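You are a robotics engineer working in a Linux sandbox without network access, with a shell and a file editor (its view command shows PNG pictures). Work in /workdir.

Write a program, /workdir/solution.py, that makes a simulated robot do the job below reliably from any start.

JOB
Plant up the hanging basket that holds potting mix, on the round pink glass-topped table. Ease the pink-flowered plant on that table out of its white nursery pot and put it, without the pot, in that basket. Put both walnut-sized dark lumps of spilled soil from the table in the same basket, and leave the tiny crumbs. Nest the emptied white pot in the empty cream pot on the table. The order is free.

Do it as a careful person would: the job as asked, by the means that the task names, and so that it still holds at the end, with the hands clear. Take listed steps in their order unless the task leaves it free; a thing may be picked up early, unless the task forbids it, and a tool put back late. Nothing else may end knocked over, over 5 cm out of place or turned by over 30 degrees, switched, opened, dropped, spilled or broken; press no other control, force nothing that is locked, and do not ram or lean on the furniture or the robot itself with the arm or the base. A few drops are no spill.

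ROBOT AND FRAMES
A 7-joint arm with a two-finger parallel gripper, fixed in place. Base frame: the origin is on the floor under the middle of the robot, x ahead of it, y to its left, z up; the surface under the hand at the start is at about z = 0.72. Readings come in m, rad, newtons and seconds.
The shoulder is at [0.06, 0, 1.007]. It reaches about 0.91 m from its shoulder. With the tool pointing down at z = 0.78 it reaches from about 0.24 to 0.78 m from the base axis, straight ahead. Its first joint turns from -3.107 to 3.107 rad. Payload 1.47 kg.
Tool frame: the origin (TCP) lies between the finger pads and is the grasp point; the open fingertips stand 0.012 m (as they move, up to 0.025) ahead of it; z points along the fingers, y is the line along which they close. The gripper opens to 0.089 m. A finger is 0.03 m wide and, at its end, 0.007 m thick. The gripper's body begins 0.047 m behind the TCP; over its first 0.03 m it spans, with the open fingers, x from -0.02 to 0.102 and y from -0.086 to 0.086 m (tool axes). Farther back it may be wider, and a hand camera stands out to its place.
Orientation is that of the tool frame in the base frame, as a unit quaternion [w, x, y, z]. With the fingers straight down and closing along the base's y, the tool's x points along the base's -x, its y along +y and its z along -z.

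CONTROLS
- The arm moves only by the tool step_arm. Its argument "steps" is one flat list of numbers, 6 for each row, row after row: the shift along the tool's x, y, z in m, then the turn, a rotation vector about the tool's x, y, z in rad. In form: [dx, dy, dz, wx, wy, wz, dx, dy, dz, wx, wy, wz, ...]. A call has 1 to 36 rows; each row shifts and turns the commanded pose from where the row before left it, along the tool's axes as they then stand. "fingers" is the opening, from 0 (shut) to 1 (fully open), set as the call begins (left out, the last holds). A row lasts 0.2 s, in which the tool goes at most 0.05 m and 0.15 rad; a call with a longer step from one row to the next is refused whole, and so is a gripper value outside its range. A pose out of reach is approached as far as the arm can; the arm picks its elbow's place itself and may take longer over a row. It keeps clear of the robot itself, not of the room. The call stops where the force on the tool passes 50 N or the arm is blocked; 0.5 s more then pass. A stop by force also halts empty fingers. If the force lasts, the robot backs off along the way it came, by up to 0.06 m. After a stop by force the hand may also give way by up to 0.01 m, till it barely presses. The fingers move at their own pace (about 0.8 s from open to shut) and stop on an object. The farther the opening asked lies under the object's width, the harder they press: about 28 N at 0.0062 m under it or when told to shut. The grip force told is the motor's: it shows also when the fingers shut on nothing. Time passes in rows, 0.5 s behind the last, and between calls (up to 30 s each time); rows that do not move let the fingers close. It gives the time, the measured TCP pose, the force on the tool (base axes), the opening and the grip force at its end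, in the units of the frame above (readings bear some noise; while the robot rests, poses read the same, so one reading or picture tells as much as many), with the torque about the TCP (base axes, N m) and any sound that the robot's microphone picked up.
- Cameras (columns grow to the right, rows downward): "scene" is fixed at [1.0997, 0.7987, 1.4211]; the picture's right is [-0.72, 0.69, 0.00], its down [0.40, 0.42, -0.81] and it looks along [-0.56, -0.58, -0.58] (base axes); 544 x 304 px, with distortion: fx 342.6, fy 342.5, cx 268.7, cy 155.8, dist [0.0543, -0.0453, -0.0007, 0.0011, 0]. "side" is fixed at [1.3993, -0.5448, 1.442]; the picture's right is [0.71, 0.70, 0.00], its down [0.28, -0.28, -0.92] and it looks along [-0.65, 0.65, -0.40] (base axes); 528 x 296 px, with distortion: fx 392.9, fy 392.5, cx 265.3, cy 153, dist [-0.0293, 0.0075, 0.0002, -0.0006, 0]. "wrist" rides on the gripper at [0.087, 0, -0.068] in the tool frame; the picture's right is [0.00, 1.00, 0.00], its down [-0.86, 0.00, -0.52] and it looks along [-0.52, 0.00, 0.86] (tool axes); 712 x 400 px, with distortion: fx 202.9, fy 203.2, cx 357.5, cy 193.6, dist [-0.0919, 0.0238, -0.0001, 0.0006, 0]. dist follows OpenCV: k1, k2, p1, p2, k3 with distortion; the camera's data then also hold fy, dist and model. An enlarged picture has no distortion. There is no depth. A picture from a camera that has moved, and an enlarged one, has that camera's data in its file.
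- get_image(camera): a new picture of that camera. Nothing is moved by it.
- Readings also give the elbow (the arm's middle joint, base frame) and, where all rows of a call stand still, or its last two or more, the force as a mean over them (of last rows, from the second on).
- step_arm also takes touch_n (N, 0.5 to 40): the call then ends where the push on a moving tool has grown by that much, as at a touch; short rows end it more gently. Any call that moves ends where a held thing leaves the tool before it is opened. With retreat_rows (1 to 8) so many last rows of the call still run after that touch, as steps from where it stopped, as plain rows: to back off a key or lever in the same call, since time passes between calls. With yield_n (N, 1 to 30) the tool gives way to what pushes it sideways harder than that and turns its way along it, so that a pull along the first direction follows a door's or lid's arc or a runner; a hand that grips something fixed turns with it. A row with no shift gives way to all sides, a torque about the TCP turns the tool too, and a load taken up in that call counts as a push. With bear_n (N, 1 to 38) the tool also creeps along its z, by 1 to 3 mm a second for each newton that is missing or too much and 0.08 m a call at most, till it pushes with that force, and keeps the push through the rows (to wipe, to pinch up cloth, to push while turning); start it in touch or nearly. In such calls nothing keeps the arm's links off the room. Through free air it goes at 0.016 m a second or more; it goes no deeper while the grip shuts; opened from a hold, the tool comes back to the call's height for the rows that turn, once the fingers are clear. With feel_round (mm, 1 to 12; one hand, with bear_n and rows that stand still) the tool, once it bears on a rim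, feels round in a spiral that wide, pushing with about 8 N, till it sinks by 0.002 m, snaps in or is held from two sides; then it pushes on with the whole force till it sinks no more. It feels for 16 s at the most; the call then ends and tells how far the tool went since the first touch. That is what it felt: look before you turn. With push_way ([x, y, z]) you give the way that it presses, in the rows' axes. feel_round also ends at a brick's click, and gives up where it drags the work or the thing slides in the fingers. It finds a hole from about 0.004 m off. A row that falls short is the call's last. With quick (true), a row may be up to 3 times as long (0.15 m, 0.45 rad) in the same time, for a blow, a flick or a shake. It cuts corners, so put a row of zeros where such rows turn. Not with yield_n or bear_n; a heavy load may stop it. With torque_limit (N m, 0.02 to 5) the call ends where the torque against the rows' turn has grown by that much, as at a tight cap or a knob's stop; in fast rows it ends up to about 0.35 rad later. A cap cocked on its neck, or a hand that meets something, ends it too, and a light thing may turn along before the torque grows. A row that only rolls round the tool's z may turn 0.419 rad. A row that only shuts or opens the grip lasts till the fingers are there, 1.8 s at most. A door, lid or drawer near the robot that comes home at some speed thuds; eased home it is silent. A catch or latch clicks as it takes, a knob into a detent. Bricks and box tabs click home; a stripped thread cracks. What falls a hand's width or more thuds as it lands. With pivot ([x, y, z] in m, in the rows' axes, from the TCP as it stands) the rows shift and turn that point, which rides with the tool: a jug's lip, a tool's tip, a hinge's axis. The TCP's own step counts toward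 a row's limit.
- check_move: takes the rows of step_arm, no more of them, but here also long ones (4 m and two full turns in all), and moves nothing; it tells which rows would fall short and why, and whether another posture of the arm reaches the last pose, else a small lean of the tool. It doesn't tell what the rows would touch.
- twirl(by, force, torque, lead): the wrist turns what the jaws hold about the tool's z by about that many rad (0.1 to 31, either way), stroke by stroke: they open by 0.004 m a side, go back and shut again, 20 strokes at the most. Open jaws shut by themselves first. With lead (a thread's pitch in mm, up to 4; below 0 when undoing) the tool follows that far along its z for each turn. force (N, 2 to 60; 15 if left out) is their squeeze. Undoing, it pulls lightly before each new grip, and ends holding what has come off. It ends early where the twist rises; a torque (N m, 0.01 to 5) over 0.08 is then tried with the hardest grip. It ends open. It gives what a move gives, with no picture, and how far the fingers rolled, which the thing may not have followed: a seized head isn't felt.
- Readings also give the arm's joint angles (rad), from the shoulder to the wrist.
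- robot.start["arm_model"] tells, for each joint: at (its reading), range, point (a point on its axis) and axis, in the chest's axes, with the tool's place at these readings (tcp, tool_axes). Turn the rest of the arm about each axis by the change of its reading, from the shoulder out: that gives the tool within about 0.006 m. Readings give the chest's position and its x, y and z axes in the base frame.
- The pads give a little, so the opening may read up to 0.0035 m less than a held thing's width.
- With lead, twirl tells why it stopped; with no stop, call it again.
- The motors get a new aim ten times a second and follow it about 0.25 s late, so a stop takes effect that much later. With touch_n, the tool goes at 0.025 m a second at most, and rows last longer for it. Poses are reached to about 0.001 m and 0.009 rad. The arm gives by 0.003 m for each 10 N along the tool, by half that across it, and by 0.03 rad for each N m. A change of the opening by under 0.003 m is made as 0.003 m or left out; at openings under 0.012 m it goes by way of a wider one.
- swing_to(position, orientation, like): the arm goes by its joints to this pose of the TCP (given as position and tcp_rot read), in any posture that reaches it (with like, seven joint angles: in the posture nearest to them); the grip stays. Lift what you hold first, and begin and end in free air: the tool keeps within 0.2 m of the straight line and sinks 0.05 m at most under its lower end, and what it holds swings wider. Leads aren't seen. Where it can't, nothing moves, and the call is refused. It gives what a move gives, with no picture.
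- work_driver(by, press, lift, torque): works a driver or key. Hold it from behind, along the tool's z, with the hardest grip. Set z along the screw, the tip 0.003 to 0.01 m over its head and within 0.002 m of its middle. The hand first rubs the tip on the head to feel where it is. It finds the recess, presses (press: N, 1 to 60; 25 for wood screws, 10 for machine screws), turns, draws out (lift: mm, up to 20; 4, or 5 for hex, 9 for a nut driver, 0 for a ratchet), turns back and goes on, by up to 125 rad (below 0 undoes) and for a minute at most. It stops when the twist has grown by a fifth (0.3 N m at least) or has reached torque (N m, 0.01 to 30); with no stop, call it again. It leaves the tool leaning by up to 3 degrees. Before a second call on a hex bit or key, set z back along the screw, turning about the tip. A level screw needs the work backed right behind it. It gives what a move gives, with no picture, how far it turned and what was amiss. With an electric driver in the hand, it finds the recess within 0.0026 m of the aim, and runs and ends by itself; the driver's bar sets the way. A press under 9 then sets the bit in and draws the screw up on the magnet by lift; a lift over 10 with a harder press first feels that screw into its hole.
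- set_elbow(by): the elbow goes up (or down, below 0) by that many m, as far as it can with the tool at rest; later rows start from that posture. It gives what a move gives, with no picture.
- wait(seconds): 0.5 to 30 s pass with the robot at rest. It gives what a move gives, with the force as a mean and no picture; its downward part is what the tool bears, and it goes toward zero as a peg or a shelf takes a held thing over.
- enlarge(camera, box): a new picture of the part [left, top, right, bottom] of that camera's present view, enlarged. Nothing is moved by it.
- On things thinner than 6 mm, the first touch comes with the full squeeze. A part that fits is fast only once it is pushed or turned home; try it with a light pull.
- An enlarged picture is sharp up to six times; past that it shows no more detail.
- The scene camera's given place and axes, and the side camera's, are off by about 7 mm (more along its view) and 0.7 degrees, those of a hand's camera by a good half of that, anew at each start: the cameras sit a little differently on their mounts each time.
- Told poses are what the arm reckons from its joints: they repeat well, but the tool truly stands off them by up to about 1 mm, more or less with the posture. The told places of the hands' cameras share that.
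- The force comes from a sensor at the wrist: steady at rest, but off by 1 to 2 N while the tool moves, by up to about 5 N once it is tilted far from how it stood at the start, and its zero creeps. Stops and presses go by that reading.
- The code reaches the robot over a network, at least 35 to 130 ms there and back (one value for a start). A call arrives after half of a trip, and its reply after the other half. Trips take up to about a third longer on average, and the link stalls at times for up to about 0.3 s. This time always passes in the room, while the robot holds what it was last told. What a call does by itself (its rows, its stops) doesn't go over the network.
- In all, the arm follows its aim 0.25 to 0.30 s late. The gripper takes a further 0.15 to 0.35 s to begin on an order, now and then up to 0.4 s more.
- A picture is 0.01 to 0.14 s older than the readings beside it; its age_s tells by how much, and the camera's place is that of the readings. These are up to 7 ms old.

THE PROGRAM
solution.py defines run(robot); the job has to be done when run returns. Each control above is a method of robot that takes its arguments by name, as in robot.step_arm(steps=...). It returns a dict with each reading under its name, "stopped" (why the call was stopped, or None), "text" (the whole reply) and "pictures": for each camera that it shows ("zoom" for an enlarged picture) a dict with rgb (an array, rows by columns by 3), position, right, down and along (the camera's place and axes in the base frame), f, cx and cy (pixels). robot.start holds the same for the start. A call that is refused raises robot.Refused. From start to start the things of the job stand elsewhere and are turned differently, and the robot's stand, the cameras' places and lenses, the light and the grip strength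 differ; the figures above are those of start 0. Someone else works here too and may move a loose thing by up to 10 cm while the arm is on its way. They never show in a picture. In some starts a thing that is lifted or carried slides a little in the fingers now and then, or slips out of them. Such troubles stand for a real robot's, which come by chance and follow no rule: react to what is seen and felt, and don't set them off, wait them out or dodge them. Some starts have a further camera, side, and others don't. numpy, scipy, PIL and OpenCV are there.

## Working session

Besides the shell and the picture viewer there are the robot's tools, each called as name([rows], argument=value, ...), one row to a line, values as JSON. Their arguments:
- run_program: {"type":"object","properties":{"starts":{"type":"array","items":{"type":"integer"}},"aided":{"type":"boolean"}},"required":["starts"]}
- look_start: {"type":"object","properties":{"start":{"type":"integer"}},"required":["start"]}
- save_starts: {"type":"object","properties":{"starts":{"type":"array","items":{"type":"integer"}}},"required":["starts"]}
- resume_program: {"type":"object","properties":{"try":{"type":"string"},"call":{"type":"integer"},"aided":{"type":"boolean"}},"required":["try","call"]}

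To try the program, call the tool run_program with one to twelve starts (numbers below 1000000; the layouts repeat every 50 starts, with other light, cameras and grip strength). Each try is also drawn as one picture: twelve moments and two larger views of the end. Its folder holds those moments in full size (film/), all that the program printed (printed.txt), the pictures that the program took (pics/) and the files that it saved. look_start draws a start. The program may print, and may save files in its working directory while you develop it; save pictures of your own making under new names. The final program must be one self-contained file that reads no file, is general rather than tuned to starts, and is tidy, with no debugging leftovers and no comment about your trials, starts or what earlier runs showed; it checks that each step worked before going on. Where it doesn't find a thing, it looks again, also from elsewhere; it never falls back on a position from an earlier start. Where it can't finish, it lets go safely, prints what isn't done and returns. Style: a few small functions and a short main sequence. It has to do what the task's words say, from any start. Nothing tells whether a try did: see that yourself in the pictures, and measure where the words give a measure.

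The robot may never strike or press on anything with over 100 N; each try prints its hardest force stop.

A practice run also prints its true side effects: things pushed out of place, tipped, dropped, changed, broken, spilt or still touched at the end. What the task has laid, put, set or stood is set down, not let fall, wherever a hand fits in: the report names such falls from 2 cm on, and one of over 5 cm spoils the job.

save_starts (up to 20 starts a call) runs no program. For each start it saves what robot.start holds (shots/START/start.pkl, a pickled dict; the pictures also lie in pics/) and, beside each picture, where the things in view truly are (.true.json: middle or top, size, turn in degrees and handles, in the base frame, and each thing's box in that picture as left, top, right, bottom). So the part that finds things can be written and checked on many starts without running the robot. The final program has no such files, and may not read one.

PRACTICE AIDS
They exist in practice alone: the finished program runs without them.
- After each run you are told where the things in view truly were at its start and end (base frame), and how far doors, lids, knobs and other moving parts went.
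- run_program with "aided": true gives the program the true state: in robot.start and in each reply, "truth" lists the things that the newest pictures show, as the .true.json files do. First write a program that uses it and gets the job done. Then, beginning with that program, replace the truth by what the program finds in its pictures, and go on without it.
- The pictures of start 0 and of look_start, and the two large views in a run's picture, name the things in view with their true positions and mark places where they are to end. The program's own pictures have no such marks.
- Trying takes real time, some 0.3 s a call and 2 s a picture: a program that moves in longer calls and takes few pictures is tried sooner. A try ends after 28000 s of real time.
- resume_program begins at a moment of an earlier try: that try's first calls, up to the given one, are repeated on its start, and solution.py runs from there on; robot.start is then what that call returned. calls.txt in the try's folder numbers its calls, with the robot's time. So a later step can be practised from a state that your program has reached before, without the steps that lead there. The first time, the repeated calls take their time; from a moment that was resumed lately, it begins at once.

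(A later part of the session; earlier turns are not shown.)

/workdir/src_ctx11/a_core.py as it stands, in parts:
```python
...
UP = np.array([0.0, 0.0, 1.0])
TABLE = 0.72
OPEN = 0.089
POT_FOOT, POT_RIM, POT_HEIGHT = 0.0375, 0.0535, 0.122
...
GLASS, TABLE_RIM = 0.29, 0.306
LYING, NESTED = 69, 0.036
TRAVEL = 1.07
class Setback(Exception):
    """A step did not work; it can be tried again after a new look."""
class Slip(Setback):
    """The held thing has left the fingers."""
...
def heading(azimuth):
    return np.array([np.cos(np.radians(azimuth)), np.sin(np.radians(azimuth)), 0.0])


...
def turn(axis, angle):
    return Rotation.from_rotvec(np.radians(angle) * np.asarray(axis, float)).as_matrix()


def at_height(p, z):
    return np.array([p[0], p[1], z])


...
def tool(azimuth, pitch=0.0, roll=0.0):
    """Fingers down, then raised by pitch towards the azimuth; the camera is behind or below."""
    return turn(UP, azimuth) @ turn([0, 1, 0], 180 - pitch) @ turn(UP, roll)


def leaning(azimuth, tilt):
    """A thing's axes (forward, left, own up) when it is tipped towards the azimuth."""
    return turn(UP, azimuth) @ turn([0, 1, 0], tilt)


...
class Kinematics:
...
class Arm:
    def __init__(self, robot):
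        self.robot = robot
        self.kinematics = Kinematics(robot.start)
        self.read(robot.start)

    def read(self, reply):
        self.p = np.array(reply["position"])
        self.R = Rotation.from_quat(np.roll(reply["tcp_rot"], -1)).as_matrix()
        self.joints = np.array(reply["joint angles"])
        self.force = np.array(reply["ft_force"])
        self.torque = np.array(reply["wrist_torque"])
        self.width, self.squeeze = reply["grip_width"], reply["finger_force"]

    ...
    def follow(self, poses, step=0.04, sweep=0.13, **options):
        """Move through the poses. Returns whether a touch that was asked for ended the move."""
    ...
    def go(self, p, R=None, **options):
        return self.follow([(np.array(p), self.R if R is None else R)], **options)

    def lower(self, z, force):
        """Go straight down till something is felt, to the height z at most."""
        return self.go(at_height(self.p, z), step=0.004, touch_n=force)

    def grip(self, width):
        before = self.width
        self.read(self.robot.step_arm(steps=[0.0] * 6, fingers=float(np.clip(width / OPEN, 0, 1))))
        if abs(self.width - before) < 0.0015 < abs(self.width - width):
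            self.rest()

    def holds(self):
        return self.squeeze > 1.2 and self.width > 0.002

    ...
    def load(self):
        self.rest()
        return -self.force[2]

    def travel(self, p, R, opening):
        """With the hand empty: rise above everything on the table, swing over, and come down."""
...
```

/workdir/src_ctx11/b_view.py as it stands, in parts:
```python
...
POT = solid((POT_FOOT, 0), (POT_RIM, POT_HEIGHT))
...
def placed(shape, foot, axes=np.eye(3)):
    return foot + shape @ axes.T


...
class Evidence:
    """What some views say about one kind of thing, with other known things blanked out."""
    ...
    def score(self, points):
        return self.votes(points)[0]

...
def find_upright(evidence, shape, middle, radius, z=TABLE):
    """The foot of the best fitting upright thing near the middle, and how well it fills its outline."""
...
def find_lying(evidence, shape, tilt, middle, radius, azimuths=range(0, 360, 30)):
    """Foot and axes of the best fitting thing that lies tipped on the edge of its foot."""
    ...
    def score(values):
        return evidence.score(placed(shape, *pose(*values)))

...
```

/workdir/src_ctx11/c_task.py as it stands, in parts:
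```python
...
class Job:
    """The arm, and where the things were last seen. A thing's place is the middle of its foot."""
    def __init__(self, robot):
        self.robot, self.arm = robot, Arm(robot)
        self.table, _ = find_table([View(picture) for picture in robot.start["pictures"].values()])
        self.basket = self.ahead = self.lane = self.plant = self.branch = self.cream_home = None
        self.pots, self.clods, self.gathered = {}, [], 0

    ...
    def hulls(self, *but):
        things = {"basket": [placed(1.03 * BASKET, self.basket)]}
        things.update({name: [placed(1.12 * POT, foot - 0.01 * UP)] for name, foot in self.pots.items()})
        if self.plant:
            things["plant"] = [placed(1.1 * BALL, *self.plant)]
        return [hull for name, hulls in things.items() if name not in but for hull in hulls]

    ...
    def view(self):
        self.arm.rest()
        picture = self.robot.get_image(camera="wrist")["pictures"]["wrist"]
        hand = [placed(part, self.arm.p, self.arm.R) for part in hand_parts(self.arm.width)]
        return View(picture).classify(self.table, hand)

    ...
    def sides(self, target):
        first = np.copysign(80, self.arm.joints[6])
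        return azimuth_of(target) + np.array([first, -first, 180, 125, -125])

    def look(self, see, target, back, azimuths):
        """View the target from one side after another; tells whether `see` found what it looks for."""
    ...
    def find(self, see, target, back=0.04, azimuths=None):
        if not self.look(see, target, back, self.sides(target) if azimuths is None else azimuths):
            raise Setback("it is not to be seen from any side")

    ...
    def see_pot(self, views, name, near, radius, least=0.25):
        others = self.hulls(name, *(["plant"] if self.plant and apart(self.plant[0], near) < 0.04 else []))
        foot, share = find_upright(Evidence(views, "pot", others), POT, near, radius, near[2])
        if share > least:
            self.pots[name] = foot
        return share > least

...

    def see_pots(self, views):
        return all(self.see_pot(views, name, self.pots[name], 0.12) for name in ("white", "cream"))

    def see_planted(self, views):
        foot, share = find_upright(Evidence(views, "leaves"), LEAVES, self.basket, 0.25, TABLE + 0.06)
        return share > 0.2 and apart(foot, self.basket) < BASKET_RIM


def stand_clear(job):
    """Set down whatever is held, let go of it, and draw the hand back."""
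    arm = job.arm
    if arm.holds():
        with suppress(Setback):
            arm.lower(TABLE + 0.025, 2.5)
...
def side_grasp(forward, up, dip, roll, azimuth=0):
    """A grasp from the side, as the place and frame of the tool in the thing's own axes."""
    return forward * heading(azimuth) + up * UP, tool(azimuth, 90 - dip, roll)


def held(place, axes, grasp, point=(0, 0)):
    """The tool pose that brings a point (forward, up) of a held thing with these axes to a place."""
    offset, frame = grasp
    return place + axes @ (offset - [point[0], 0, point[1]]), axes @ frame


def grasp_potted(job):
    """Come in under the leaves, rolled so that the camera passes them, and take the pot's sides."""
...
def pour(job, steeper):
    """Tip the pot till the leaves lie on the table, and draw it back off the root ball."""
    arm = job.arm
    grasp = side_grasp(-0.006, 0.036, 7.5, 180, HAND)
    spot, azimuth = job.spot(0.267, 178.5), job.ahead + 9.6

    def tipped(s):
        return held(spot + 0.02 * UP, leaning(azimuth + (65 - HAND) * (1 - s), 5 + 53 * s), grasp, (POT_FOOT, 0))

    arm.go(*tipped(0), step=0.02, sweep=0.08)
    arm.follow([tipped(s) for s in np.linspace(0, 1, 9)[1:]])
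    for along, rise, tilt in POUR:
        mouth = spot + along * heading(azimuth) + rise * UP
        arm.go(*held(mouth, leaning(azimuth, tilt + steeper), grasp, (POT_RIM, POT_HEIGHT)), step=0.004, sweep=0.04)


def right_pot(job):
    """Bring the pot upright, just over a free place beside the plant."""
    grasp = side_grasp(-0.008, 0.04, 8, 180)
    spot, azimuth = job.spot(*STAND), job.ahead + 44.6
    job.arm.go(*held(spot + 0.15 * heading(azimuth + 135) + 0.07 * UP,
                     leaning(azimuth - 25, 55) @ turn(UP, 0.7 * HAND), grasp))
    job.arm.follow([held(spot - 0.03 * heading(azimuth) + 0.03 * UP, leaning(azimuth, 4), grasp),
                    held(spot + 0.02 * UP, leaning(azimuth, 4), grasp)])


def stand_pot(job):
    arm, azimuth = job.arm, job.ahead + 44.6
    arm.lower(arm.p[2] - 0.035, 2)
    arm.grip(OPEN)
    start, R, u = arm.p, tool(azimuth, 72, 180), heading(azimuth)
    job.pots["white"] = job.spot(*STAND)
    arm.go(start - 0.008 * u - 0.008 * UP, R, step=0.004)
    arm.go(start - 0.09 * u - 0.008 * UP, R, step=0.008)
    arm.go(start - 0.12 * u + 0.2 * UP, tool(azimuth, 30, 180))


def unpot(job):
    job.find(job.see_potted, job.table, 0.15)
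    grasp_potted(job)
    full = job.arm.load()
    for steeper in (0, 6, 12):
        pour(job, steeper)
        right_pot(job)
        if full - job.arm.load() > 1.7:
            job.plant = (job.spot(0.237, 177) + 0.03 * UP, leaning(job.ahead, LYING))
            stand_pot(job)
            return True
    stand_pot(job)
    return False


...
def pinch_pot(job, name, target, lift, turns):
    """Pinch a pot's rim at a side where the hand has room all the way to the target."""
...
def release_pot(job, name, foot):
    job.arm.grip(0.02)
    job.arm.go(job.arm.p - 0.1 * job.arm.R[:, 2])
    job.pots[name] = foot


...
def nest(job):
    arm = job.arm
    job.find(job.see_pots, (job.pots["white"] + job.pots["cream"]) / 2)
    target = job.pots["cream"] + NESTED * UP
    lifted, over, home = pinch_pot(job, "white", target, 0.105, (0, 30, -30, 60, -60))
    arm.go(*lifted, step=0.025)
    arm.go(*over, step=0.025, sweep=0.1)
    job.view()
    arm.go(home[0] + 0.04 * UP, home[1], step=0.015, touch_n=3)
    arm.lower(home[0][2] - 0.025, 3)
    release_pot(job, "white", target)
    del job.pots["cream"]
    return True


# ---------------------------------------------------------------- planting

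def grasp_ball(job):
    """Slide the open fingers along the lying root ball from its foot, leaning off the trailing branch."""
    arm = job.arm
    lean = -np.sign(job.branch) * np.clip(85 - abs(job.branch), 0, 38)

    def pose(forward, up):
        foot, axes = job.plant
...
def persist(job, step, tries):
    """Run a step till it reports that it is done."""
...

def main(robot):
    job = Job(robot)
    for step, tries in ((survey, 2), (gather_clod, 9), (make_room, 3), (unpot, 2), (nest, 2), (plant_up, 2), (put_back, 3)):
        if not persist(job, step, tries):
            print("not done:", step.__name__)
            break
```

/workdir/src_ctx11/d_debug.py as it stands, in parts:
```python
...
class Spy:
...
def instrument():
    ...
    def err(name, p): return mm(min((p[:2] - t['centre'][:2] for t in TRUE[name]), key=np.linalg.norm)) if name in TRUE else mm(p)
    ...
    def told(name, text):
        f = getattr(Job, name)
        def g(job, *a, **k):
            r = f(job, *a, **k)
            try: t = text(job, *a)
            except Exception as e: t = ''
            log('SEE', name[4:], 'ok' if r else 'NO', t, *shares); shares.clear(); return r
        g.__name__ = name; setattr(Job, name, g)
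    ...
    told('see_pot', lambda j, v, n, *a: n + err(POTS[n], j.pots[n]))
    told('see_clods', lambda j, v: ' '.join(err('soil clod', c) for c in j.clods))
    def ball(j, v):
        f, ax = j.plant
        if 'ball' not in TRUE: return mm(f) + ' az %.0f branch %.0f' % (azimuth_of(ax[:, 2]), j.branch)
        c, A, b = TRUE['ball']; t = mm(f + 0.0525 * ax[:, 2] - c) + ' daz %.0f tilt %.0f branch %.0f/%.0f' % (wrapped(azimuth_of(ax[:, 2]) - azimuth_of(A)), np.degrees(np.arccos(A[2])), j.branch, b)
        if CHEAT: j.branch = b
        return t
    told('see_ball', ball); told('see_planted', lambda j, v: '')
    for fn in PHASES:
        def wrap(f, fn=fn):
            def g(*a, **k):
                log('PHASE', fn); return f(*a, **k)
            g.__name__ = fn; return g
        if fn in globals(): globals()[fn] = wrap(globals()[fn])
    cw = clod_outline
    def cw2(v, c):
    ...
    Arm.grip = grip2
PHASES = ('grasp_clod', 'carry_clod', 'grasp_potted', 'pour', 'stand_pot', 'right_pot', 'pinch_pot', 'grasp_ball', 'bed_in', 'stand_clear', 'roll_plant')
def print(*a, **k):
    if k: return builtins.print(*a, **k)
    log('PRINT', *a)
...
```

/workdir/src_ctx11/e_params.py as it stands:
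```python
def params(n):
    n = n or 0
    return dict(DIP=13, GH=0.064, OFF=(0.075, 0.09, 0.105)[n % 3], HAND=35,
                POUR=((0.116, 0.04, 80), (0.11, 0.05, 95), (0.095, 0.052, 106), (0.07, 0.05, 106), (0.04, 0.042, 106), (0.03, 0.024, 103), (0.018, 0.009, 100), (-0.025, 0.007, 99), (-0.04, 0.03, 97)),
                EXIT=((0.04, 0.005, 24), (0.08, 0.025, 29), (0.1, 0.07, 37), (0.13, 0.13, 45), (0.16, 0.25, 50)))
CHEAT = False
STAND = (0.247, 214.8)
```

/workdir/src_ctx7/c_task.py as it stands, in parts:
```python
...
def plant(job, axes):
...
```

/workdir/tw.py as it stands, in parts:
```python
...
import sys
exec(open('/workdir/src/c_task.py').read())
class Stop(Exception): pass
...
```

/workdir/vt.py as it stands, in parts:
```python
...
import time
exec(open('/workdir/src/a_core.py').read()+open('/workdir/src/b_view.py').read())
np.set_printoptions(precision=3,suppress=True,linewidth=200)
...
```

```bash
cd /workdir && python3 - <<'EOF'
import re
p='src/a_core.py'; s=open(p).read()
s=s.replace("LYING, NESTED = 69, 0.036","LYING, POT_LYING, NESTED = 69, 82.5, 0.036")
s=s.replace("""        self.kinematics = Kinematics(robot.start)
        self.read(robot.start)
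""","""        self.kinematics = Kinematics(robot.start)
        self.aim = OPEN
        self.read(robot.start)
""")
s=s.replace("""        before = self.width
        self.read(""","""        before, self.aim = self.width, width
        self.read(""")
open(p,'w').write(s)

p='src/c_task.py'; s=open(p).read()
s=s.replace("self.basket = self.ahead = self.lane = self.plant = self.branch = self.cream_home = None",
 "self.basket = self.ahead = self.lane = self.plant = self.branch = self.cream_home = self.fallen = None")
s=s.replace("""    def see_pots(self, views):
        return all(self.see_pot(views, name, self.pots[name], 0.12) for name in ("white", "cream"))
""","""    def see_pots(self, views):
        \"\"\"Find both empty pots; the white one may have fallen over.\"\"\"
        if not self.see_pot(views, "cream", self.pots["cream"], 0.06):
            return False
        evidence, near = Evidence(views, "pot", self.hulls("white")), self.pots["white"]
        foot, share = find_upright(evidence, POT, near, 0.2)
        *fallen, lying_share = find_lying(evidence, POT, POT_LYING, near, 0.2, range(0, 360, 45))
        self.fallen = fallen if evidence.score(placed(POT, *fallen)) > evidence.score(placed(POT, foot)) else None
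        if max(share, lying_share) < 0.25:
            return False
        self.pots["white"] = foot
        return True
""")
s=s.replace("""        arm.go(*held(mouth, leaning(azimuth, tilt + steeper), grasp, (POT_RIM, POT_HEIGHT)), step=0.004, sweep=0.04)


def right_pot(job):
    \"\"\"Bring the pot upright, just over a free place beside the plant.\"\"\"
    grasp = side_grasp(-0.008, 0.04, 8, 180)
    spot, azimuth = job.spot(*STAND), job.ahead + 44.6
    job.arm.go(*held(spot + 0.15 * heading(azimuth + 135) + 0.07 * UP,
                     leaning(azimuth - 25, 55) @ turn(UP, 0.7 * HAND), grasp))
""","""        arm.go(*held(mouth, leaning(azimuth, tilt + steeper), grasp, (POT_RIM, POT_HEIGHT)), step=0.004, sweep=0.04)
        if arm.squeeze < 7 and arm.aim > 0.07:
            arm.grip(arm.aim - 0.0032)
    arm.go(*held(job.spot(*STAND) + 0.15 * heading(azimuth + 170) + 0.07 * UP,
                 leaning(azimuth + 10, 55) @ turn(UP, 0.7 * HAND), side_grasp(-0.008, 0.04, 8, 180)))


def right_pot(job):
    \"\"\"Bring the pot upright, just over a free place beside the plant.\"\"\"
    grasp = side_grasp(-0.008, 0.04, 8, 180)
    spot, azimuth = job.spot(*STAND), job.ahead + 44.6
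""")
s=s.replace("""    arm.lower(arm.p[2] - 0.035, 2)
    arm.grip(OPEN)
""","""    if arm.lower(arm.p[2] - 0.035, 2) and arm.p[2] > TABLE + 0.046:
        arm.lower(TABLE + 0.04, 10)
    arm.grip(OPEN)
""")
s=s.replace("""def unpot(job):
    job.find(job.see_potted, job.table, 0.15)
    grasp_potted(job)
    full = job.arm.load()
    for steeper in (0, 6, 12):
        pour(job, steeper)
        right_pot(job)
        if full - job.arm.load() > 1.7:
            job.plant = (job.spot(0.237, 177) + 0.03 * UP, leaning(job.ahead, LYING))
            stand_pot(job)
            return True
    stand_pot(job)
    return False
""","""def pick_up_fallen(job):
    \"\"\"Straddle the narrow end of the fallen pot, take it farther up, and stand it again.\"\"\"
    arm, azimuth = job.arm, job.ahead + 44.6
    poses = [held(*job.fallen, side_grasp(forward, up, 8, 180))
             for forward, up in ((-0.16, 0.003), (-0.06, 0.003), (-0.008, 0.003), (-0.008, 0.04))]
    arm.travel(*poses[0], OPEN)
    arm.go(*poses[1])
    if arm.go(*poses[2], step=0.005, touch_n=3):
        raise Setback("the fingers met the pot")
    arm.go(*poses[3], step=0.004)
    arm.grip(0.079)
    if not arm.holds():
        raise Setback("missed the fallen pot")
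    arm.go(at_height(arm.p, 0.97), step=0.02)
    arm.go(at_height(job.spot(*STAND) - 0.06 * heading(azimuth), 0.97), tool(azimuth, 0, 180))
    arm.go(arm.p - 0.06 * UP, tool(azimuth, 70, 180))
    right_pot(job)
    stand_pot(job)


def unpot(job):
    if job.plant[1][2, 2] < 0.8 and job.look(job.see_ball, job.plant[0], 0.08, job.sides(job.plant[0])[:2]):
        return True
    job.find(job.see_potted, job.table, 0.15)
    grasp_potted(job)
    full = job.arm.load()
    job.plant = (job.spot(0.237, 177) + 0.03 * UP, leaning(job.ahead, LYING))
    for steeper in (0, 6, 12):
        pour(job, steeper)
        right_pot(job)
        emptied = full - job.arm.load() > 1.7
        if emptied:
            break
    stand_pot(job)
    return emptied
""")
s=s.replace("""    job.find(job.see_pots, (job.pots["white"] + job.pots["cream"]) / 2)
    target = job.pots["cream"] + NESTED * UP
    lifted, over, home = pinch_pot(job, "white", target, 0.105, (0, 30, -30, 60, -60))
    arm.go(*lifted, step=0.025)
    arm.go(*over, step=0.025, sweep=0.1)
    job.view()
    arm.go(home[0] + 0.04 * UP, home[1], step=0.015, touch_n=3)
    arm.lower(home[0][2] - 0.025, 3)
    release_pot(job, "white", target)
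    del job.pots["cream"]
    return True
""","""    job.find(job.see_pots, (job.pots["white"] + job.pots["cream"]) / 2)
    if job.fallen:
        pick_up_fallen(job)
        return False
    foot, target = job.pots["white"], job.pots["cream"] + NESTED * UP
    lifted, over, (home, R) = pinch_pot(job, "white", target, 0.105, (0, 30, -30, 60, -60))
    arm.go(*lifted, step=0.025)
    arm.go(*over, step=0.025, sweep=0.1)
    if not arm.go(home + 0.04 * UP, R, step=0.015, touch_n=3):
        arm.lower(home[2] - 0.025, 3)
    if not arm.holds():
        raise Slip("the fingers are empty")
    if abs(arm.p[2] - home[2]) > 0.012:
        arm.follow([over, lifted], step=0.025, sweep=0.1)
        arm.lower(TABLE + 0.1, 2)
        release_pot(job, "white", foot)
        raise Setback("the pot did not sink into the other")
    release_pot(job, "white", target)
    del job.pots["cream"]
    return True
""")
i=s.index("def main(robot):")
s=s[:i]+'''def main(robot):
    job = Job(robot)
    found = persist(job, survey, 3)
    gathered = found and persist(job, gather_clod, 10)
    bare = found and persist(job, make_room, 4) and persist(job, unpot, 3)
    nested = bare and persist(job, nest, 5)
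    planted = bare and persist(job, plant_up, 3)
    tidy = not nested or persist(job, put_back, 4)
    for done, part in ((gathered, "both lumps of soil in the basket"), (planted, "the plant in the basket"),
                       (nested, "the white pot in the cream pot"), (tidy, "the cream pot back in its place")):
        if not done:
            print("not done:", part)
'''
open(p,'w').write(s)
p='src/d_debug.py'; s=open(p).read()
s=s.replace("'stand_clear', 'roll_plant')","'stand_clear', 'pick_up_fallen')")
s=s.replace("    told('see_ball', ball);","    told('see_pots', lambda j, v: ('FALLEN ' if j.fallen else '') + err(POTS['white'], j.pots['white']))\n    told('see_ball', ball);")
open(p,'w').write(s)
EOF
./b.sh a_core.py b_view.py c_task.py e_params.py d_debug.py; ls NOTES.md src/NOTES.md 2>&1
```

```text
ls: cannot access 'src/NOTES.md': No such file or directory
NOTES.md
```

```bash
cd /workdir && sed -i 's/self.see_pot(views, "cream", self.pots\["cream"\], 0.06)/self.see_pot(views, "cream", self.pots["cream"], 0.12)/' src/c_task.py && ./b.sh a_core.py b_view.py c_task.py e_params.py d_debug.py
```

```text
(no output)
```

run_program(starts=[23,24,25,26,27,28,29,30], aided=true)

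```text
start 23: the program ran to its end; ended at 468 s after 298 calls; force stops 0; side effects: none; picture: runs/102_start23/film.png
truly, at the start (base frame, m): pink calibrachoa plant middle [0.378, 0.193, 0.776], turned -45.0 degrees; planted hanging basket middle [0.643, 0.415, 0.798], turned -35.0 degrees; soil clod middle [0.51, 0.12, 0.736], turned -180.0 degrees; soil clod middle [0.582, 0.043, 0.732], turned -156.0 degrees; pink calibrachoa nursery pot middle [0.378, 0.193, 0.781], turned -165.0 degrees; spare nursery pot middle [0.672, 0.092, 0.781], turned -45.0 degrees; pink calibrachoa shoots middle [0.376, 0.256, 0.901], turned to 0.2 degrees (shut 0.0, open -50.0); pink calibrachoa shoots middle [0.307, 0.202, 0.874], turned to 0.2 degrees (shut 0.0, open -50.0); pink calibrachoa shoots middle [0.383, 0.132, 0.896], turned to 0.1 degrees (shut 0.0, open -50.0); pink calibrachoa shoots middle [0.438, 0.189, 0.904], turned to 0.1 degrees (shut 0.0, open -50.0); plant label middle [0.382, 0.409, 0.89], turned 51.0 degrees; plant food jar lid middle [0.36, 0.428, 0.88], turned -39.0 degrees; plant food jar middle [0.36, 0.428, 0.803], turned -39.0 degrees; soil crumb middle [0.305, 0.203, 0.725], turned -45.0 degrees
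truly, at the end (base frame, m): pink calibrachoa plant middle [0.674, 0.527, 0.849], turned -54.0 degrees; planted hanging basket middle [0.643, 0.416, 0.798], turned -36.0 degrees; soil clod middle [0.482, 0.155, 0.735], turned -178.0 degrees; soil clod middle [0.56, 0.435, 0.799], turned 3.0 degrees; pink calibrachoa nursery pot middle [0.666, 0.085, 0.818], turned 155.0 degrees; spare nursery pot middle [0.666, 0.085, 0.781], turned -49.0 degrees; plant label middle [0.382, 0.409, 0.89], turned 51.0 degrees; plant food jar lid middle [0.36, 0.428, 0.88], turned -39.0 degrees; pink calibrachoa shoots middle [0.702, 0.511, 0.979], turned to -0.2 degrees (shut 0.0, open -50.0); pink calibrachoa shoots middle [0.641, 0.585, 0.952], turned to -6.7 degrees (shut 0.0, open -50.0); plant food jar middle [0.36, 0.428, 0.803], turned -39.0 degrees; pink calibrachoa shoots middle [0.765, 0.553, 0.953], turned to 0.7 degrees (shut 0.0, open -50.0); pink calibrachoa shoots middle [0.714, 0.629, 0.936], turned to 1.1 degrees (shut 0.0, open -50.0); basket hanger cord middle [0.462, 0.427, 0.723]; basket hanger hook middle [0.445, 0.509, 0.723], turned 15.0 degrees; soil crumb middle [0.3, 0.307, 0.725], turned -45.0 degrees
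truly, parts that move: pink calibrachoa shoots turns from 0 (shut) to -50 (open) degrees: 0.2 at the start, 0.2 to 0.2 on the way, 0.2 at the end; pink calibrachoa shoots turns from 0 (shut) to -50 (open) degrees: 0.2 at the start, 0.2 to 0.2 on the way, 0.2 at the end; pink calibrachoa shoots turns from 0 (shut) to -50 (open) degrees: 0.1 at the start, 0.1 to 0.1 on the way, 0.1 at the end; pink calibrachoa shoots turns from 0 (shut) to -50 (open) degrees: 0.1 at the start, 0.1 to 0.1 on the way, 0.1 at the end; pink calibrachoa shoots turns from 0 (shut) to -50 (open) degrees: -7.1 at the start, -7.1 to -7.1 on the way, -7.1 at the end; pink calibrachoa shoots turns from 0 (shut) to -50 (open) degrees: 0.2 at the start, 0.2 to 0.2 on the way, 0.2 at the end; pink calibrachoa shoots turns from 0 (shut) to -50 (open) degrees: -0.1 at the start, -0.1 to -0.1 on the way, -0.1 at the end; pink calibrachoa shoots turns from 0 (shut) to -50 (open) degrees: 0.2 at the start, 0.2 to 0.2 on the way, 0.2 at the end

start 24: the program ran to its end; ended at 94 s after 58 calls; force stops 0; side effects: none; picture: runs/102_start24/film.png
truly, at the start (base frame, m): pink calibrachoa plant middle [0.413, 0.158, 0.776], turned -45.0 degrees; planted hanging basket middle [0.679, 0.379, 0.798], turned -35.0 degrees; soil clod middle [0.48, 0.051, 0.736], turned 13.0 degrees; soil clod middle [0.549, 0.109, 0.732], turned 15.0 degrees; pink calibrachoa nursery pot middle [0.413, 0.158, 0.781], turned -165.0 degrees; spare nursery pot middle [0.707, 0.057, 0.781], turned -45.0 degrees; pink calibrachoa shoots middle [0.343, 0.167, 0.874], turned to 0.2 degrees (shut 0.0, open -50.0); pink calibrachoa shoots middle [0.412, 0.221, 0.901], turned to 0.2 degrees (shut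 0.0, open -50.0); plant food jar lid middle [0.395, 0.393, 0.88], turned -39.0 degrees; plant label middle [0.417, 0.374, 0.89], turned 51.0 degrees; pink calibrachoa shoots middle [0.419, 0.096, 0.896], turned to 0.1 degrees (shut 0.0, open -50.0); pink calibrachoa shoots middle [0.473, 0.154, 0.904], turned to 0.1 degrees (shut 0.0, open -50.0); plant food jar middle [0.395, 0.393, 0.803], turned -39.0 degrees
truly, at the end (base frame, m): pink calibrachoa plant middle [0.413, 0.158, 0.776], turned -45.0 degrees; planted hanging basket middle [0.679, 0.379, 0.798], turned -35.0 degrees; soil clod middle [0.48, 0.051, 0.736], turned 13.0 degrees; soil clod middle [0.608, 0.408, 0.797], turned 66.0 degrees; pink calibrachoa nursery pot middle [0.413, 0.158, 0.781], turned -165.0 degrees; spare nursery pot middle [0.707, 0.057, 0.781], turned -45.0 degrees; pink calibrachoa shoots middle [0.419, 0.096, 0.896], turned to 0.1 degrees (shut 0.0, open -50.0); soil crumb middle [0.341, 0.168, 0.725], turned -45.0 degrees; pink calibrachoa shoots middle [0.473, 0.154, 0.904], turned to 0.1 degrees (shut 0.0, open -50.0); pink calibrachoa shoots middle [0.343, 0.167, 0.874], turned to 0.2 degrees (shut 0.0, open -50.0); soil crumb middle [0.322, 0.209, 0.724], turned -45.0 degrees; pink calibrachoa shoots middle [0.412, 0.221, 0.901], turned to 0.2 degrees (shut 0.0, open -50.0); soil crumb middle [0.326, 0.242, 0.724], turned -45.0 degrees; soil crumb middle [0.336, 0.272, 0.725], turned -45.0 degrees; soil crumb middle [0.339, 0.305, 0.724], turned -45.0 degrees; basket hanger cord middle [0.498, 0.392, 0.723]
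truly, parts that move: pink calibrachoa shoots turns from 0 (shut) to -50 (open) degrees: 0.2 at the start, 0.2 to 0.2 on the way, 0.2 at the end; pink calibrachoa shoots turns from 0 (shut) to -50 (open) degrees: 0.2 at the start, 0.2 to 0.2 on the way, 0.2 at the end; pink calibrachoa shoots turns from 0 (shut) to -50 (open) degrees: 0.1 at the start, 0.1 to 0.1 on the way, 0.1 at the end; pink calibrachoa shoots turns from 0 (shut) to -50 (open) degrees: 0.1 at the start, 0.1 to 0.1 on the way, 0.1 at the end
solution.py:489: RuntimeWarning: invalid value encountered in sqrt
  return 4 * np.sqrt(spreads), azimuth_of(ways[:, 1])
EXC Refused('NaN is not a number from 0 to 1')

start 25: the program ran to its end; ended at 363 s after 201 calls; force stops 0; side effects: none; picture: runs/102_start25/film.png
truly, at the start (base frame, m): pink calibrachoa plant middle [0.343, 0.228, 0.776], turned -45.0 degrees; planted hanging basket middle [0.608, 0.45, 0.798], turned -35.0 degrees; soil clod middle [0.416, 0.079, 0.736], turned 20.0 degrees; soil clod middle [0.524, 0.148, 0.732], turned -77.0 degrees; pink calibrachoa nursery pot middle [0.342, 0.228, 0.781], turned -165.0 degrees; spare nursery pot middle [0.636, 0.127, 0.781], turned -45.0 degrees; pink calibrachoa shoots middle [0.341, 0.292, 0.901], turned to 0.2 degrees (shut 0.0, open -50.0); pink calibrachoa shoots middle [0.403, 0.225, 0.904], turned to 0.1 degrees (shut 0.0, open -50.0); pink calibrachoa shoots middle [0.348, 0.167, 0.896], turned to 0.1 degrees (shut 0.0, open -50.0); pink calibrachoa shoots middle [0.272, 0.237, 0.874], turned to 0.2 degrees (shut 0.0, open -50.0); plant label middle [0.346, 0.444, 0.89], turned 51.0 degrees; plant food jar lid middle [0.324, 0.464, 0.88], turned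 -39.0 degrees; plant food jar middle [0.324, 0.464, 0.803], turned -39.0 degrees; soil crumb middle [0.268, 0.375, 0.724], turned -45.0 degrees; basket hanger cord middle [0.427, 0.462, 0.723]
truly, at the end (base frame, m): pink calibrachoa plant middle [0.629, 0.539, 0.838], turned -45.0 degrees; planted hanging basket middle [0.61, 0.45, 0.798], turned -34.0 degrees; soil clod middle [0.541, 0.446, 0.812], turned 160.0 degrees; soil clod middle [0.526, 0.476, 0.802], turned -50.0 degrees; pink calibrachoa nursery pot middle [0.637, 0.126, 0.817], turned 167.0 degrees; spare nursery pot middle [0.637, 0.126, 0.781], turned -45.0 degrees; pink calibrachoa shoots middle [0.595, 0.598, 0.941], turned to -7.5 degrees (shut 0.0, open -50.0); plant label middle [0.346, 0.444, 0.89], turned 51.0 degrees; pink calibrachoa shoots middle [0.667, 0.535, 0.967], turned to -0.5 degrees (shut 0.0, open -50.0); plant food jar lid middle [0.324, 0.464, 0.88], turned -39.0 degrees; pink calibrachoa shoots middle [0.718, 0.586, 0.938], turned to -2.4 degrees (shut 0.0, open -50.0); pink calibrachoa shoots middle [0.658, 0.65, 0.919], turned to 0.6 degrees (shut 0.0, open -50.0); plant food jar middle [0.324, 0.464, 0.803], turned -39.0 degrees; basket hanger cord middle [0.427, 0.462, 0.723]; basket hanger hook middle [0.41, 0.545, 0.723], turned 15.0 degrees; soil crumb middle [0.265, 0.343, 0.725], turned -45.0 degrees
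truly, parts that move: pink calibrachoa shoots turns from 0 (shut) to -50 (open) degrees: 0.2 at the start, 0.2 to 0.2 on the way, 0.2 at the end; pink calibrachoa shoots turns from 0 (shut) to -50 (open) degrees: 0.1 at the start, 0.1 to 0.1 on the way, 0.1 at the end; pink calibrachoa shoots turns from 0 (shut) to -50 (open) degrees: 0.1 at the start, 0.1 to 0.1 on the way, 0.1 at the end; pink calibrachoa shoots turns from 0 (shut) to -50 (open) degrees: 0.2 at the start, 0.2 to 0.2 on the way, 0.2 at the end; pink calibrachoa shoots turns from 0 (shut) to -50 (open) degrees: 0.1 at the start, 0.1 to 0.1 on the way, 0.1 at the end; pink calibrachoa shoots turns from 0 (shut) to -50 (open) degrees: 0.1 at the start, 0.1 to 0.1 on the way, 0.1 at the end; pink calibrachoa shoots turns from 0 (shut) to -50 (open) degrees: 0.2 at the start, 0.2 to 0.2 on the way, 0.2 at the end; pink calibrachoa shoots turns from 0 (shut) to -50 (open) degrees: 0.2 at the start, 0.2 to 0.2 on the way, 0.2 at the end

start 26: the program ran to its end; ended at 364 s after 201 calls; force stops 0; side effects: none; picture: runs/102_start26/film.png
truly, at the start (base frame, m): planted hanging basket middle [0.643, 0.415, 0.798], turned -35.0 degrees; soil clod middle [0.439, 0.005, 0.737], turned -51.0 degrees; soil clod middle [0.55, 0.103, 0.732], turned -111.0 degrees; pink calibrachoa nursery pot middle [0.378, 0.193, 0.781], turned -165.0 degrees; spare nursery pot middle [0.672, 0.092, 0.781], turned -45.0 degrees; pink calibrachoa shoots middle [0.383, 0.132, 0.896], turned to 0.1 degrees (shut 0.0, open -50.0); pink calibrachoa shoots middle [0.438, 0.189, 0.904], turned to 0.1 degrees (shut 0.0, open -50.0); pink calibrachoa shoots middle [0.376, 0.256, 0.901], turned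 to 0.2 degrees (shut 0.0, open -50.0); pink calibrachoa shoots middle [0.307, 0.202, 0.874], turned to 0.2 degrees (shut 0.0, open -50.0)
truly, at the end (base frame, m): pink calibrachoa plant middle [0.672, 0.515, 0.851], turned -62.0 degrees; planted hanging basket middle [0.643, 0.415, 0.798], turned -35.0 degrees; soil clod middle [0.565, 0.449, 0.799], turned -45.0 degrees; soil clod middle [0.566, 0.391, 0.818], turned -19.0 degrees; pink calibrachoa nursery pot middle [0.671, 0.091, 0.818], turned 167.0 degrees; spare nursery pot middle [0.671, 0.091, 0.781], turned -45.0 degrees; pink calibrachoa shoots middle [0.676, 0.465, 0.976], turned to -0.4 degrees (shut 0.0, open -50.0); pink calibrachoa shoots middle [0.621, 0.552, 0.954], turned to -0.3 degrees (shut 0.0, open -50.0); plant label middle [0.382, 0.409, 0.89], turned 51.0 degrees; plant food jar lid middle [0.36, 0.428, 0.88], turned -39.0 degrees; pink calibrachoa shoots middle [0.746, 0.504, 0.97], turned to 0.6 degrees (shut 0.0, open -50.0); pink calibrachoa shoots middle [0.705, 0.587, 0.966], turned to 0.9 degrees (shut 0.0, open -50.0); plant food jar middle [0.36, 0.428, 0.803], turned -39.0 degrees; basket hanger cord middle [0.462, 0.427, 0.723]; basket hanger hook middle [0.445, 0.509, 0.723], turned 15.0 degrees; soil crumb middle [0.346, 0.252, 0.725], turned -45.0 degrees
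truly, parts that move: pink calibrachoa shoots turns from 0 (shut) to -50 (open) degrees: 0.1 at the start, 0.1 to 0.1 on the way, 0.1 at the end; pink calibrachoa shoots turns from 0 (shut) to -50 (open) degrees: 0.1 at the start, 0.1 to 0.1 on the way, 0.1 at the end; pink calibrachoa shoots turns from 0 (shut) to -50 (open) degrees: 0.2 at the start, 0.2 to 0.2 on the way, 0.2 at the end; pink calibrachoa shoots turns from 0 (shut) to -50 (open) degrees: 0.2 at the start, 0.2 to 0.2 on the way, 0.2 at the end; pink calibrachoa shoots turns from 0 (shut) to -50 (open) degrees: -8.5 at the start, -8.5 to -8.5 on the way, -8.5 at the end; pink calibrachoa shoots turns from 0 (shut) to -50 (open) degrees: 0.2 at the start, 0.2 to 0.2 on the way, 0.2 at the end; pink calibrachoa shoots turns from 0 (shut) to -50 (open) degrees: 0.1 at the start, 0.1 to 0.1 on the way, 0.1 at the end; pink calibrachoa shoots turns from 0 (shut) to -50 (open) degrees: 0.2 at the start, 0.2 to 0.2 on the way, 0.2 at the end

start 27: the program ran to its end; ended at 504 s after 341 calls; force stops 0; side effects: soil clod on the floor; picture: runs/102_start27/film.png
truly, at the start (base frame, m): pink calibrachoa plant middle [0.378, 0.264, 0.776], turned -45.0 degrees; planted hanging basket middle [0.643, 0.485, 0.798], turned -35.0 degrees; soil clod middle [0.542, 0.159, 0.736], turned -135.0 degrees; soil clod middle [0.582, 0.085, 0.732], turned 153.0 degrees; pink calibrachoa nursery pot middle [0.378, 0.264, 0.781], turned -165.0 degrees; spare nursery pot middle [0.672, 0.163, 0.781], turned -45.0 degrees; pink calibrachoa shoots middle [0.376, 0.327, 0.901], turned to 0.2 degrees (shut 0.0, open -50.0); plant label middle [0.382, 0.48, 0.89], turned 51.0 degrees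; plant food jar lid middle [0.36, 0.499, 0.88], turned -39.0 degrees; pink calibrachoa shoots middle [0.438, 0.26, 0.904], turned to 0.1 degrees (shut 0.0, open -50.0); pink calibrachoa shoots middle [0.307, 0.273, 0.874], turned to 0.2 degrees (shut 0.0, open -50.0); pink calibrachoa shoots middle [0.383, 0.202, 0.896], turned to 0.1 degrees (shut 0.0, open -50.0); plant food jar middle [0.36, 0.499, 0.803], turned -39.0 degrees; basket hanger cord middle [0.462, 0.498, 0.723]
truly, at the end (base frame, m): pink calibrachoa plant middle [0.673, 0.566, 0.836], turned -48.0 degrees; planted hanging basket middle [0.643, 0.485, 0.798], turned -35.0 degrees; soil clod middle [-1.219, -1.22, 0.012], turned -110.0 degrees; soil clod middle [0.565, 0.507, 0.791], turned 121.0 degrees; pink calibrachoa nursery pot middle [0.673, 0.16, 0.818], turned 166.0 degrees; spare nursery pot middle [0.673, 0.16, 0.781], turned -45.0 degrees; plant label middle [0.382, 0.48, 0.89], turned 51.0 degrees; plant food jar lid middle [0.36, 0.499, 0.88], turned -39.0 degrees; pink calibrachoa shoots middle [0.634, 0.617, 0.938], turned to -0.5 degrees (shut 0.0, open -50.0); pink calibrachoa shoots middle [0.712, 0.552, 0.964], turned to -0.1 degrees (shut 0.0, open -50.0); plant food jar middle [0.36, 0.499, 0.803], turned -39.0 degrees; pink calibrachoa shoots middle [0.708, 0.67, 0.923], turned to 0.3 degrees (shut 0.0, open -50.0); basket hanger cord middle [0.462, 0.498, 0.723]; pink calibrachoa shoots middle [0.765, 0.603, 0.938], turned to -2.5 degrees (shut 0.0, open -50.0); basket hanger hook middle [0.445, 0.58, 0.723], turned 15.0 degrees; soil crumb middle [0.304, 0.411, 0.724], turned -45.0 degrees
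truly, parts that move: pink calibrachoa shoots turns from 0 (shut) to -50 (open) degrees: 0.2 at the start, 0.2 to 0.2 on the way, 0.2 at the end; pink calibrachoa shoots turns from 0 (shut) to -50 (open) degrees: 0.1 at the start, 0.1 to 0.1 on the way, 0.1 at the end; pink calibrachoa shoots turns from 0 (shut) to -50 (open) degrees: 0.2 at the start, 0.2 to 0.2 on the way, 0.2 at the end; pink calibrachoa shoots turns from 0 (shut) to -50 (open) degrees: 0.1 at the start, 0.1 to 0.1 on the way, 0.1 at the end; pink calibrachoa shoots turns from 0 (shut) to -50 (open) degrees: 0.1 at the start, 0.1 to 0.1 on the way, 0.1 at the end; pink calibrachoa shoots turns from 0 (shut) to -50 (open) degrees: 0.1 at the start, 0.1 to 0.1 on the way, 0.1 at the end; pink calibrachoa shoots turns from 0 (shut) to -50 (open) degrees: 0.2 at the start, 0.2 to 0.2 on the way, 0.2 at the end; pink calibrachoa shoots turns from 0 (shut) to -50 (open) degrees: 0.2 at the start, 0.2 to 0.2 on the way, 0.2 at the end

start 28: the program ran to its end; ended at 364 s after 201 calls; force stops 0; side effects: none; picture: runs/102_start28/film.png
truly, at the start (base frame, m): pink calibrachoa plant middle [0.413, 0.228, 0.776], turned -45.0 degrees; planted hanging basket middle [0.679, 0.45, 0.798], turned -35.0 degrees; soil clod middle [0.568, 0.027, 0.736], turned -107.0 degrees; soil clod middle [0.544, 0.2, 0.732], turned 24.0 degrees; pink calibrachoa nursery pot middle [0.413, 0.228, 0.781], turned -165.0 degrees; spare nursery pot middle [0.707, 0.127, 0.781], turned -45.0 degrees; plant food jar lid middle [0.395, 0.464, 0.88], turned -39.0 degrees; plant label middle [0.417, 0.444, 0.89], turned 51.0 degrees; pink calibrachoa shoots middle [0.412, 0.292, 0.901],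 turned to 0.2 degrees (shut 0.0, open -50.0); pink calibrachoa shoots middle [0.343, 0.237, 0.874], turned to 0.2 degrees (shut 0.0, open -50.0); plant food jar middle [0.395, 0.464, 0.803], turned -39.0 degrees; pink calibrachoa shoots middle [0.474, 0.225, 0.904], turned to 0.1 degrees (shut 0.0, open -50.0); pink calibrachoa shoots middle [0.419, 0.167, 0.896], turned to 0.1 degrees (shut 0.0, open -50.0); basket hanger cord middle [0.498, 0.462, 0.723]; basket hanger hook middle [0.481, 0.545, 0.723], turned 15.0 degrees
truly, at the end (base frame, m): pink calibrachoa plant middle [0.719, 0.536, 0.839], turned -52.0 degrees; planted hanging basket middle [0.68, 0.45, 0.798], turned -35.0 degrees; soil clod middle [0.597, 0.478, 0.804], turned 174.0 degrees; soil clod middle [0.62, 0.45, 0.807], turned 36.0 degrees; pink calibrachoa nursery pot middle [0.705, 0.125, 0.818], turned 172.0 degrees; spare nursery pot middle [0.705, 0.125, 0.781], turned -40.0 degrees; plant label middle [0.417, 0.444, 0.89], turned 51.0 degrees; plant food jar lid middle [0.395, 0.464, 0.88], turned -39.0 degrees; pink calibrachoa shoots middle [0.689, 0.586, 0.945], turned to -0.5 degrees (shut 0.0, open -50.0); pink calibrachoa shoots middle [0.762, 0.513, 0.964], turned to 0.1 degrees (shut 0.0, open -50.0); plant food jar middle [0.395, 0.464, 0.803], turned -39.0 degrees; basket hanger cord middle [0.498, 0.462, 0.723]; pink calibrachoa shoots middle [0.765, 0.634, 0.928], turned to 1.0 degrees (shut 0.0, open -50.0); basket hanger hook middle [0.481, 0.545, 0.723], turned 15.0 degrees; pink calibrachoa shoots middle [0.82, 0.56, 0.935], turned to 0.1 degrees (shut 0.0, open -50.0); soil crumb middle [0.382, 0.29, 0.725], turned -45.0 degrees
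truly, parts that move: pink calibrachoa shoots turns from 0 (shut) to -50 (open) degrees: 0.2 at the start, 0.2 to 0.2 on the way, 0.2 at the end; pink calibrachoa shoots turns from 0 (shut) to -50 (open) degrees: 0.2 at the start, 0.2 to 0.2 on the way, 0.2 at the end; pink calibrachoa shoots turns from 0 (shut) to -50 (open) degrees: 0.1 at the start, 0.1 to 0.1 on the way, 0.1 at the end; pink calibrachoa shoots turns from 0 (shut) to -50 (open) degrees: 0.1 at the start, 0.1 to 0.1 on the way, 0.1 at the end; pink calibrachoa shoots turns from 0 (shut) to -50 (open) degrees: 0.1 at the start, 0.1 to 0.1 on the way, 0.1 at the end; pink calibrachoa shoots turns from 0 (shut) to -50 (open) degrees: 0.1 at the start, 0.1 to 0.1 on the way, 0.1 at the end; pink calibrachoa shoots turns from 0 (shut) to -50 (open) degrees: 0.2 at the start, 0.2 to 0.2 on the way, 0.2 at the end; pink calibrachoa shoots turns from 0 (shut) to -50 (open) degrees: 0.2 at the start, 0.2 to 0.2 on the way, 0.2 at the end

start 29: the program ran to its end; ended at 416 s after 246 calls; force stops 0; side effects: none; picture: runs/102_start29/film.png
truly, at the start (base frame, m): pink calibrachoa plant middle [0.342, 0.228, 0.776], turned -45.0 degrees; planted hanging basket middle [0.608, 0.45, 0.798], turned -35.0 degrees; soil clod middle [0.389, 0.051, 0.737], turned 52.0 degrees; soil clod middle [0.47, 0.159, 0.732], turned -7.0 degrees; pink calibrachoa nursery pot middle [0.342, 0.229, 0.781], turned -165.0 degrees; spare nursery pot middle [0.636, 0.128, 0.781], turned -45.0 degrees; pink calibrachoa shoots middle [0.348, 0.167, 0.896], turned to 0.1 degrees (shut 0.0, open -50.0); pink calibrachoa shoots middle [0.403, 0.225, 0.904], turned to 0.1 degrees (shut 0.0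, open -50.0); pink calibrachoa shoots middle [0.272, 0.237, 0.874], turned to 0.2 degrees (shut 0.0, open -50.0); pink calibrachoa shoots middle [0.341, 0.292, 0.901], turned to 0.2 degrees (shut 0.0, open -50.0)
truly, at the end (base frame, m): pink calibrachoa plant middle [0.639, 0.555, 0.851], turned -54.0 degrees; planted hanging basket middle [0.608, 0.45, 0.798], turned -35.0 degrees; soil clod middle [0.532, 0.483, 0.8], turned 147.0 degrees; soil clod middle [0.535, 0.448, 0.817], turned 2.0 degrees; pink calibrachoa nursery pot middle [0.637, 0.124, 0.817], turned 167.0 degrees; spare nursery pot middle [0.637, 0.125, 0.781], turned -45.0 degrees; pink calibrachoa shoots middle [0.66, 0.527, 0.98], turned to -0.1 degrees (shut 0.0, open -50.0); pink calibrachoa shoots middle [0.594, 0.603, 0.953], turned to -1.8 degrees (shut 0.0, open -50.0); plant label middle [0.346, 0.444, 0.89], turned 51.0 degrees; plant food jar lid middle [0.324, 0.464, 0.88], turned -39.0 degrees; pink calibrachoa shoots middle [0.724, 0.572, 0.962], turned to 0.9 degrees (shut 0.0, open -50.0); pink calibrachoa shoots middle [0.672, 0.648, 0.95], turned to 0.9 degrees (shut 0.0, open -50.0); plant food jar middle [0.324, 0.464, 0.803], turned -39.0 degrees; basket hanger cord middle [0.427, 0.462, 0.723]; basket hanger hook middle [0.41, 0.545, 0.723], turned 15.0 degrees; soil crumb middle [0.31, 0.288, 0.725], turned -46.0 degrees
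truly, parts that move: pink calibrachoa shoots turns from 0 (shut) to -50 (open) degrees: 0.1 at the start, 0.1 to 0.1 on the way, 0.1 at the end; pink calibrachoa shoots turns from 0 (shut) to -50 (open) degrees: 0.1 at the start, 0.1 to 0.1 on the way, 0.1 at the end; pink calibrachoa shoots turns from 0 (shut) to -50 (open) degrees: 0.2 at the start, 0.2 to 0.2 on the way, 0.2 at the end; pink calibrachoa shoots turns from 0 (shut) to -50 (open) degrees: 0.2 at the start, 0.2 to 0.2 on the way, 0.2 at the end; pink calibrachoa shoots turns from 0 (shut) to -50 (open) degrees: -8.2 at the start, -8.2 to -8.2 on the way, -8.2 at the end; pink calibrachoa shoots turns from 0 (shut) to -50 (open) degrees: 0.1 at the start, 0.1 to 0.1 on the way, 0.1 at the end; pink calibrachoa shoots turns from 0 (shut) to -50 (open) degrees: 0.2 at the start, 0.2 to 0.2 on the way, 0.2 at the end; pink calibrachoa shoots turns from 0 (shut) to -50 (open) degrees: 0.2 at the start, 0.2 to 0.2 on the way, 0.2 at the end

start 30: the program ran to its end; ended at 363 s after 201 calls; force stops 0; side effects: none; picture: runs/102_start30/film.png
truly, at the start (base frame, m): planted hanging basket middle [0.643, 0.415, 0.798], turned -35.0 degrees; soil clod middle [0.532, 0.004, 0.736], turned -105.0 degrees; soil clod middle [0.491, 0.096, 0.732], turned -75.0 degrees; pink calibrachoa nursery pot middle [0.378, 0.193, 0.781], turned -165.0 degrees; spare nursery pot middle [0.672, 0.092, 0.781], turned -45.0 degrees; pink calibrachoa shoots middle [0.376, 0.256, 0.901], turned to 0.2 degrees (shut 0.0, open -50.0); pink calibrachoa shoots middle [0.438, 0.189, 0.904], turned to 0.1 degrees (shut 0.0, open -50.0); plant label middle [0.382, 0.409, 0.89], turned 51.0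 degrees; plant food jar lid middle [0.36, 0.428, 0.88], turned -39.0 degrees; pink calibrachoa shoots middle [0.307, 0.202, 0.874], turned to 0.2 degrees (shut 0.0, open -50.0); pink calibrachoa shoots middle [0.383, 0.132, 0.896], turned to 0.1 degrees (shut 0.0, open -50.0); plant food jar middle [0.36, 0.428, 0.803], turned -39.0 degrees
truly, at the end (base frame, m): pink calibrachoa plant middle [0.677, 0.489, 0.839], turned -59.0 degrees; planted hanging basket middle [0.644, 0.415, 0.798], turned -35.0 degrees; soil clod middle [0.564, 0.445, 0.794], turned -50.0 degrees; soil clod middle [0.574, 0.403, 0.808], turned 15.0 degrees; pink calibrachoa nursery pot middle [0.668, 0.09, 0.817], turned 174.0 degrees; spare nursery pot middle [0.668, 0.09, 0.781], turned -41.0 degrees; pink calibrachoa shoots middle [0.691, 0.464, 0.97], turned to -0.3 degrees (shut 0.0, open -50.0); pink calibrachoa shoots middle [0.633, 0.544, 0.938], turned to -2.3 degrees (shut 0.0, open -50.0); plant label middle [0.382, 0.409, 0.89], turned 51.0 degrees; plant food jar lid middle [0.36, 0.428, 0.88], turned -39.0 degrees; pink calibrachoa shoots middle [0.758, 0.504, 0.953], turned to 0.6 degrees (shut 0.0, open -50.0); pink calibrachoa shoots middle [0.714, 0.583, 0.936], turned to 0.9 degrees (shut 0.0, open -50.0); plant food jar middle [0.36, 0.428, 0.803], turned -39.0 degrees; basket hanger cord middle [0.462, 0.427, 0.723]; basket hanger hook middle [0.445, 0.509, 0.723], turned 15.0 degrees; soil crumb middle [0.346, 0.255, 0.725], turned -45.0 degrees
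truly, parts that move: pink calibrachoa shoots turns from 0 (shut) to -50 (open) degrees: 0.2 at the start, 0.2 to 0.2 on the way, 0.2 at the end; pink calibrachoa shoots turns from 0 (shut) to -50 (open) degrees: 0.1 at the start, 0.1 to 0.1 on the way, 0.1 at the end; pink calibrachoa shoots turns from 0 (shut) to -50 (open) degrees: 0.2 at the start, 0.2 to 0.2 on the way, 0.2 at the end; pink calibrachoa shoots turns from 0 (shut) to -50 (open) degrees: 0.1 at the start, 0.1 to 0.1 on the way, 0.1 at the end; pink calibrachoa shoots turns from 0 (shut) to -50 (open) degrees: -10 at the start, -10 to -10 on the way, -10 at the end; pink calibrachoa shoots turns from 0 (shut) to -50 (open) degrees: 0.2 at the start, 0.2 to 0.2 on the way, 0.2 at the end; pink calibrachoa shoots turns from 0 (shut) to -50 (open) degrees: 0.1 at the start, 0.1 to 0.1 on the way, 0.1 at the end; pink calibrachoa shoots turns from 0 (shut) to -50 (open) degrees: 0.2 at the start, 0.2 to 0.2 on the way, 0.2 at the end
```

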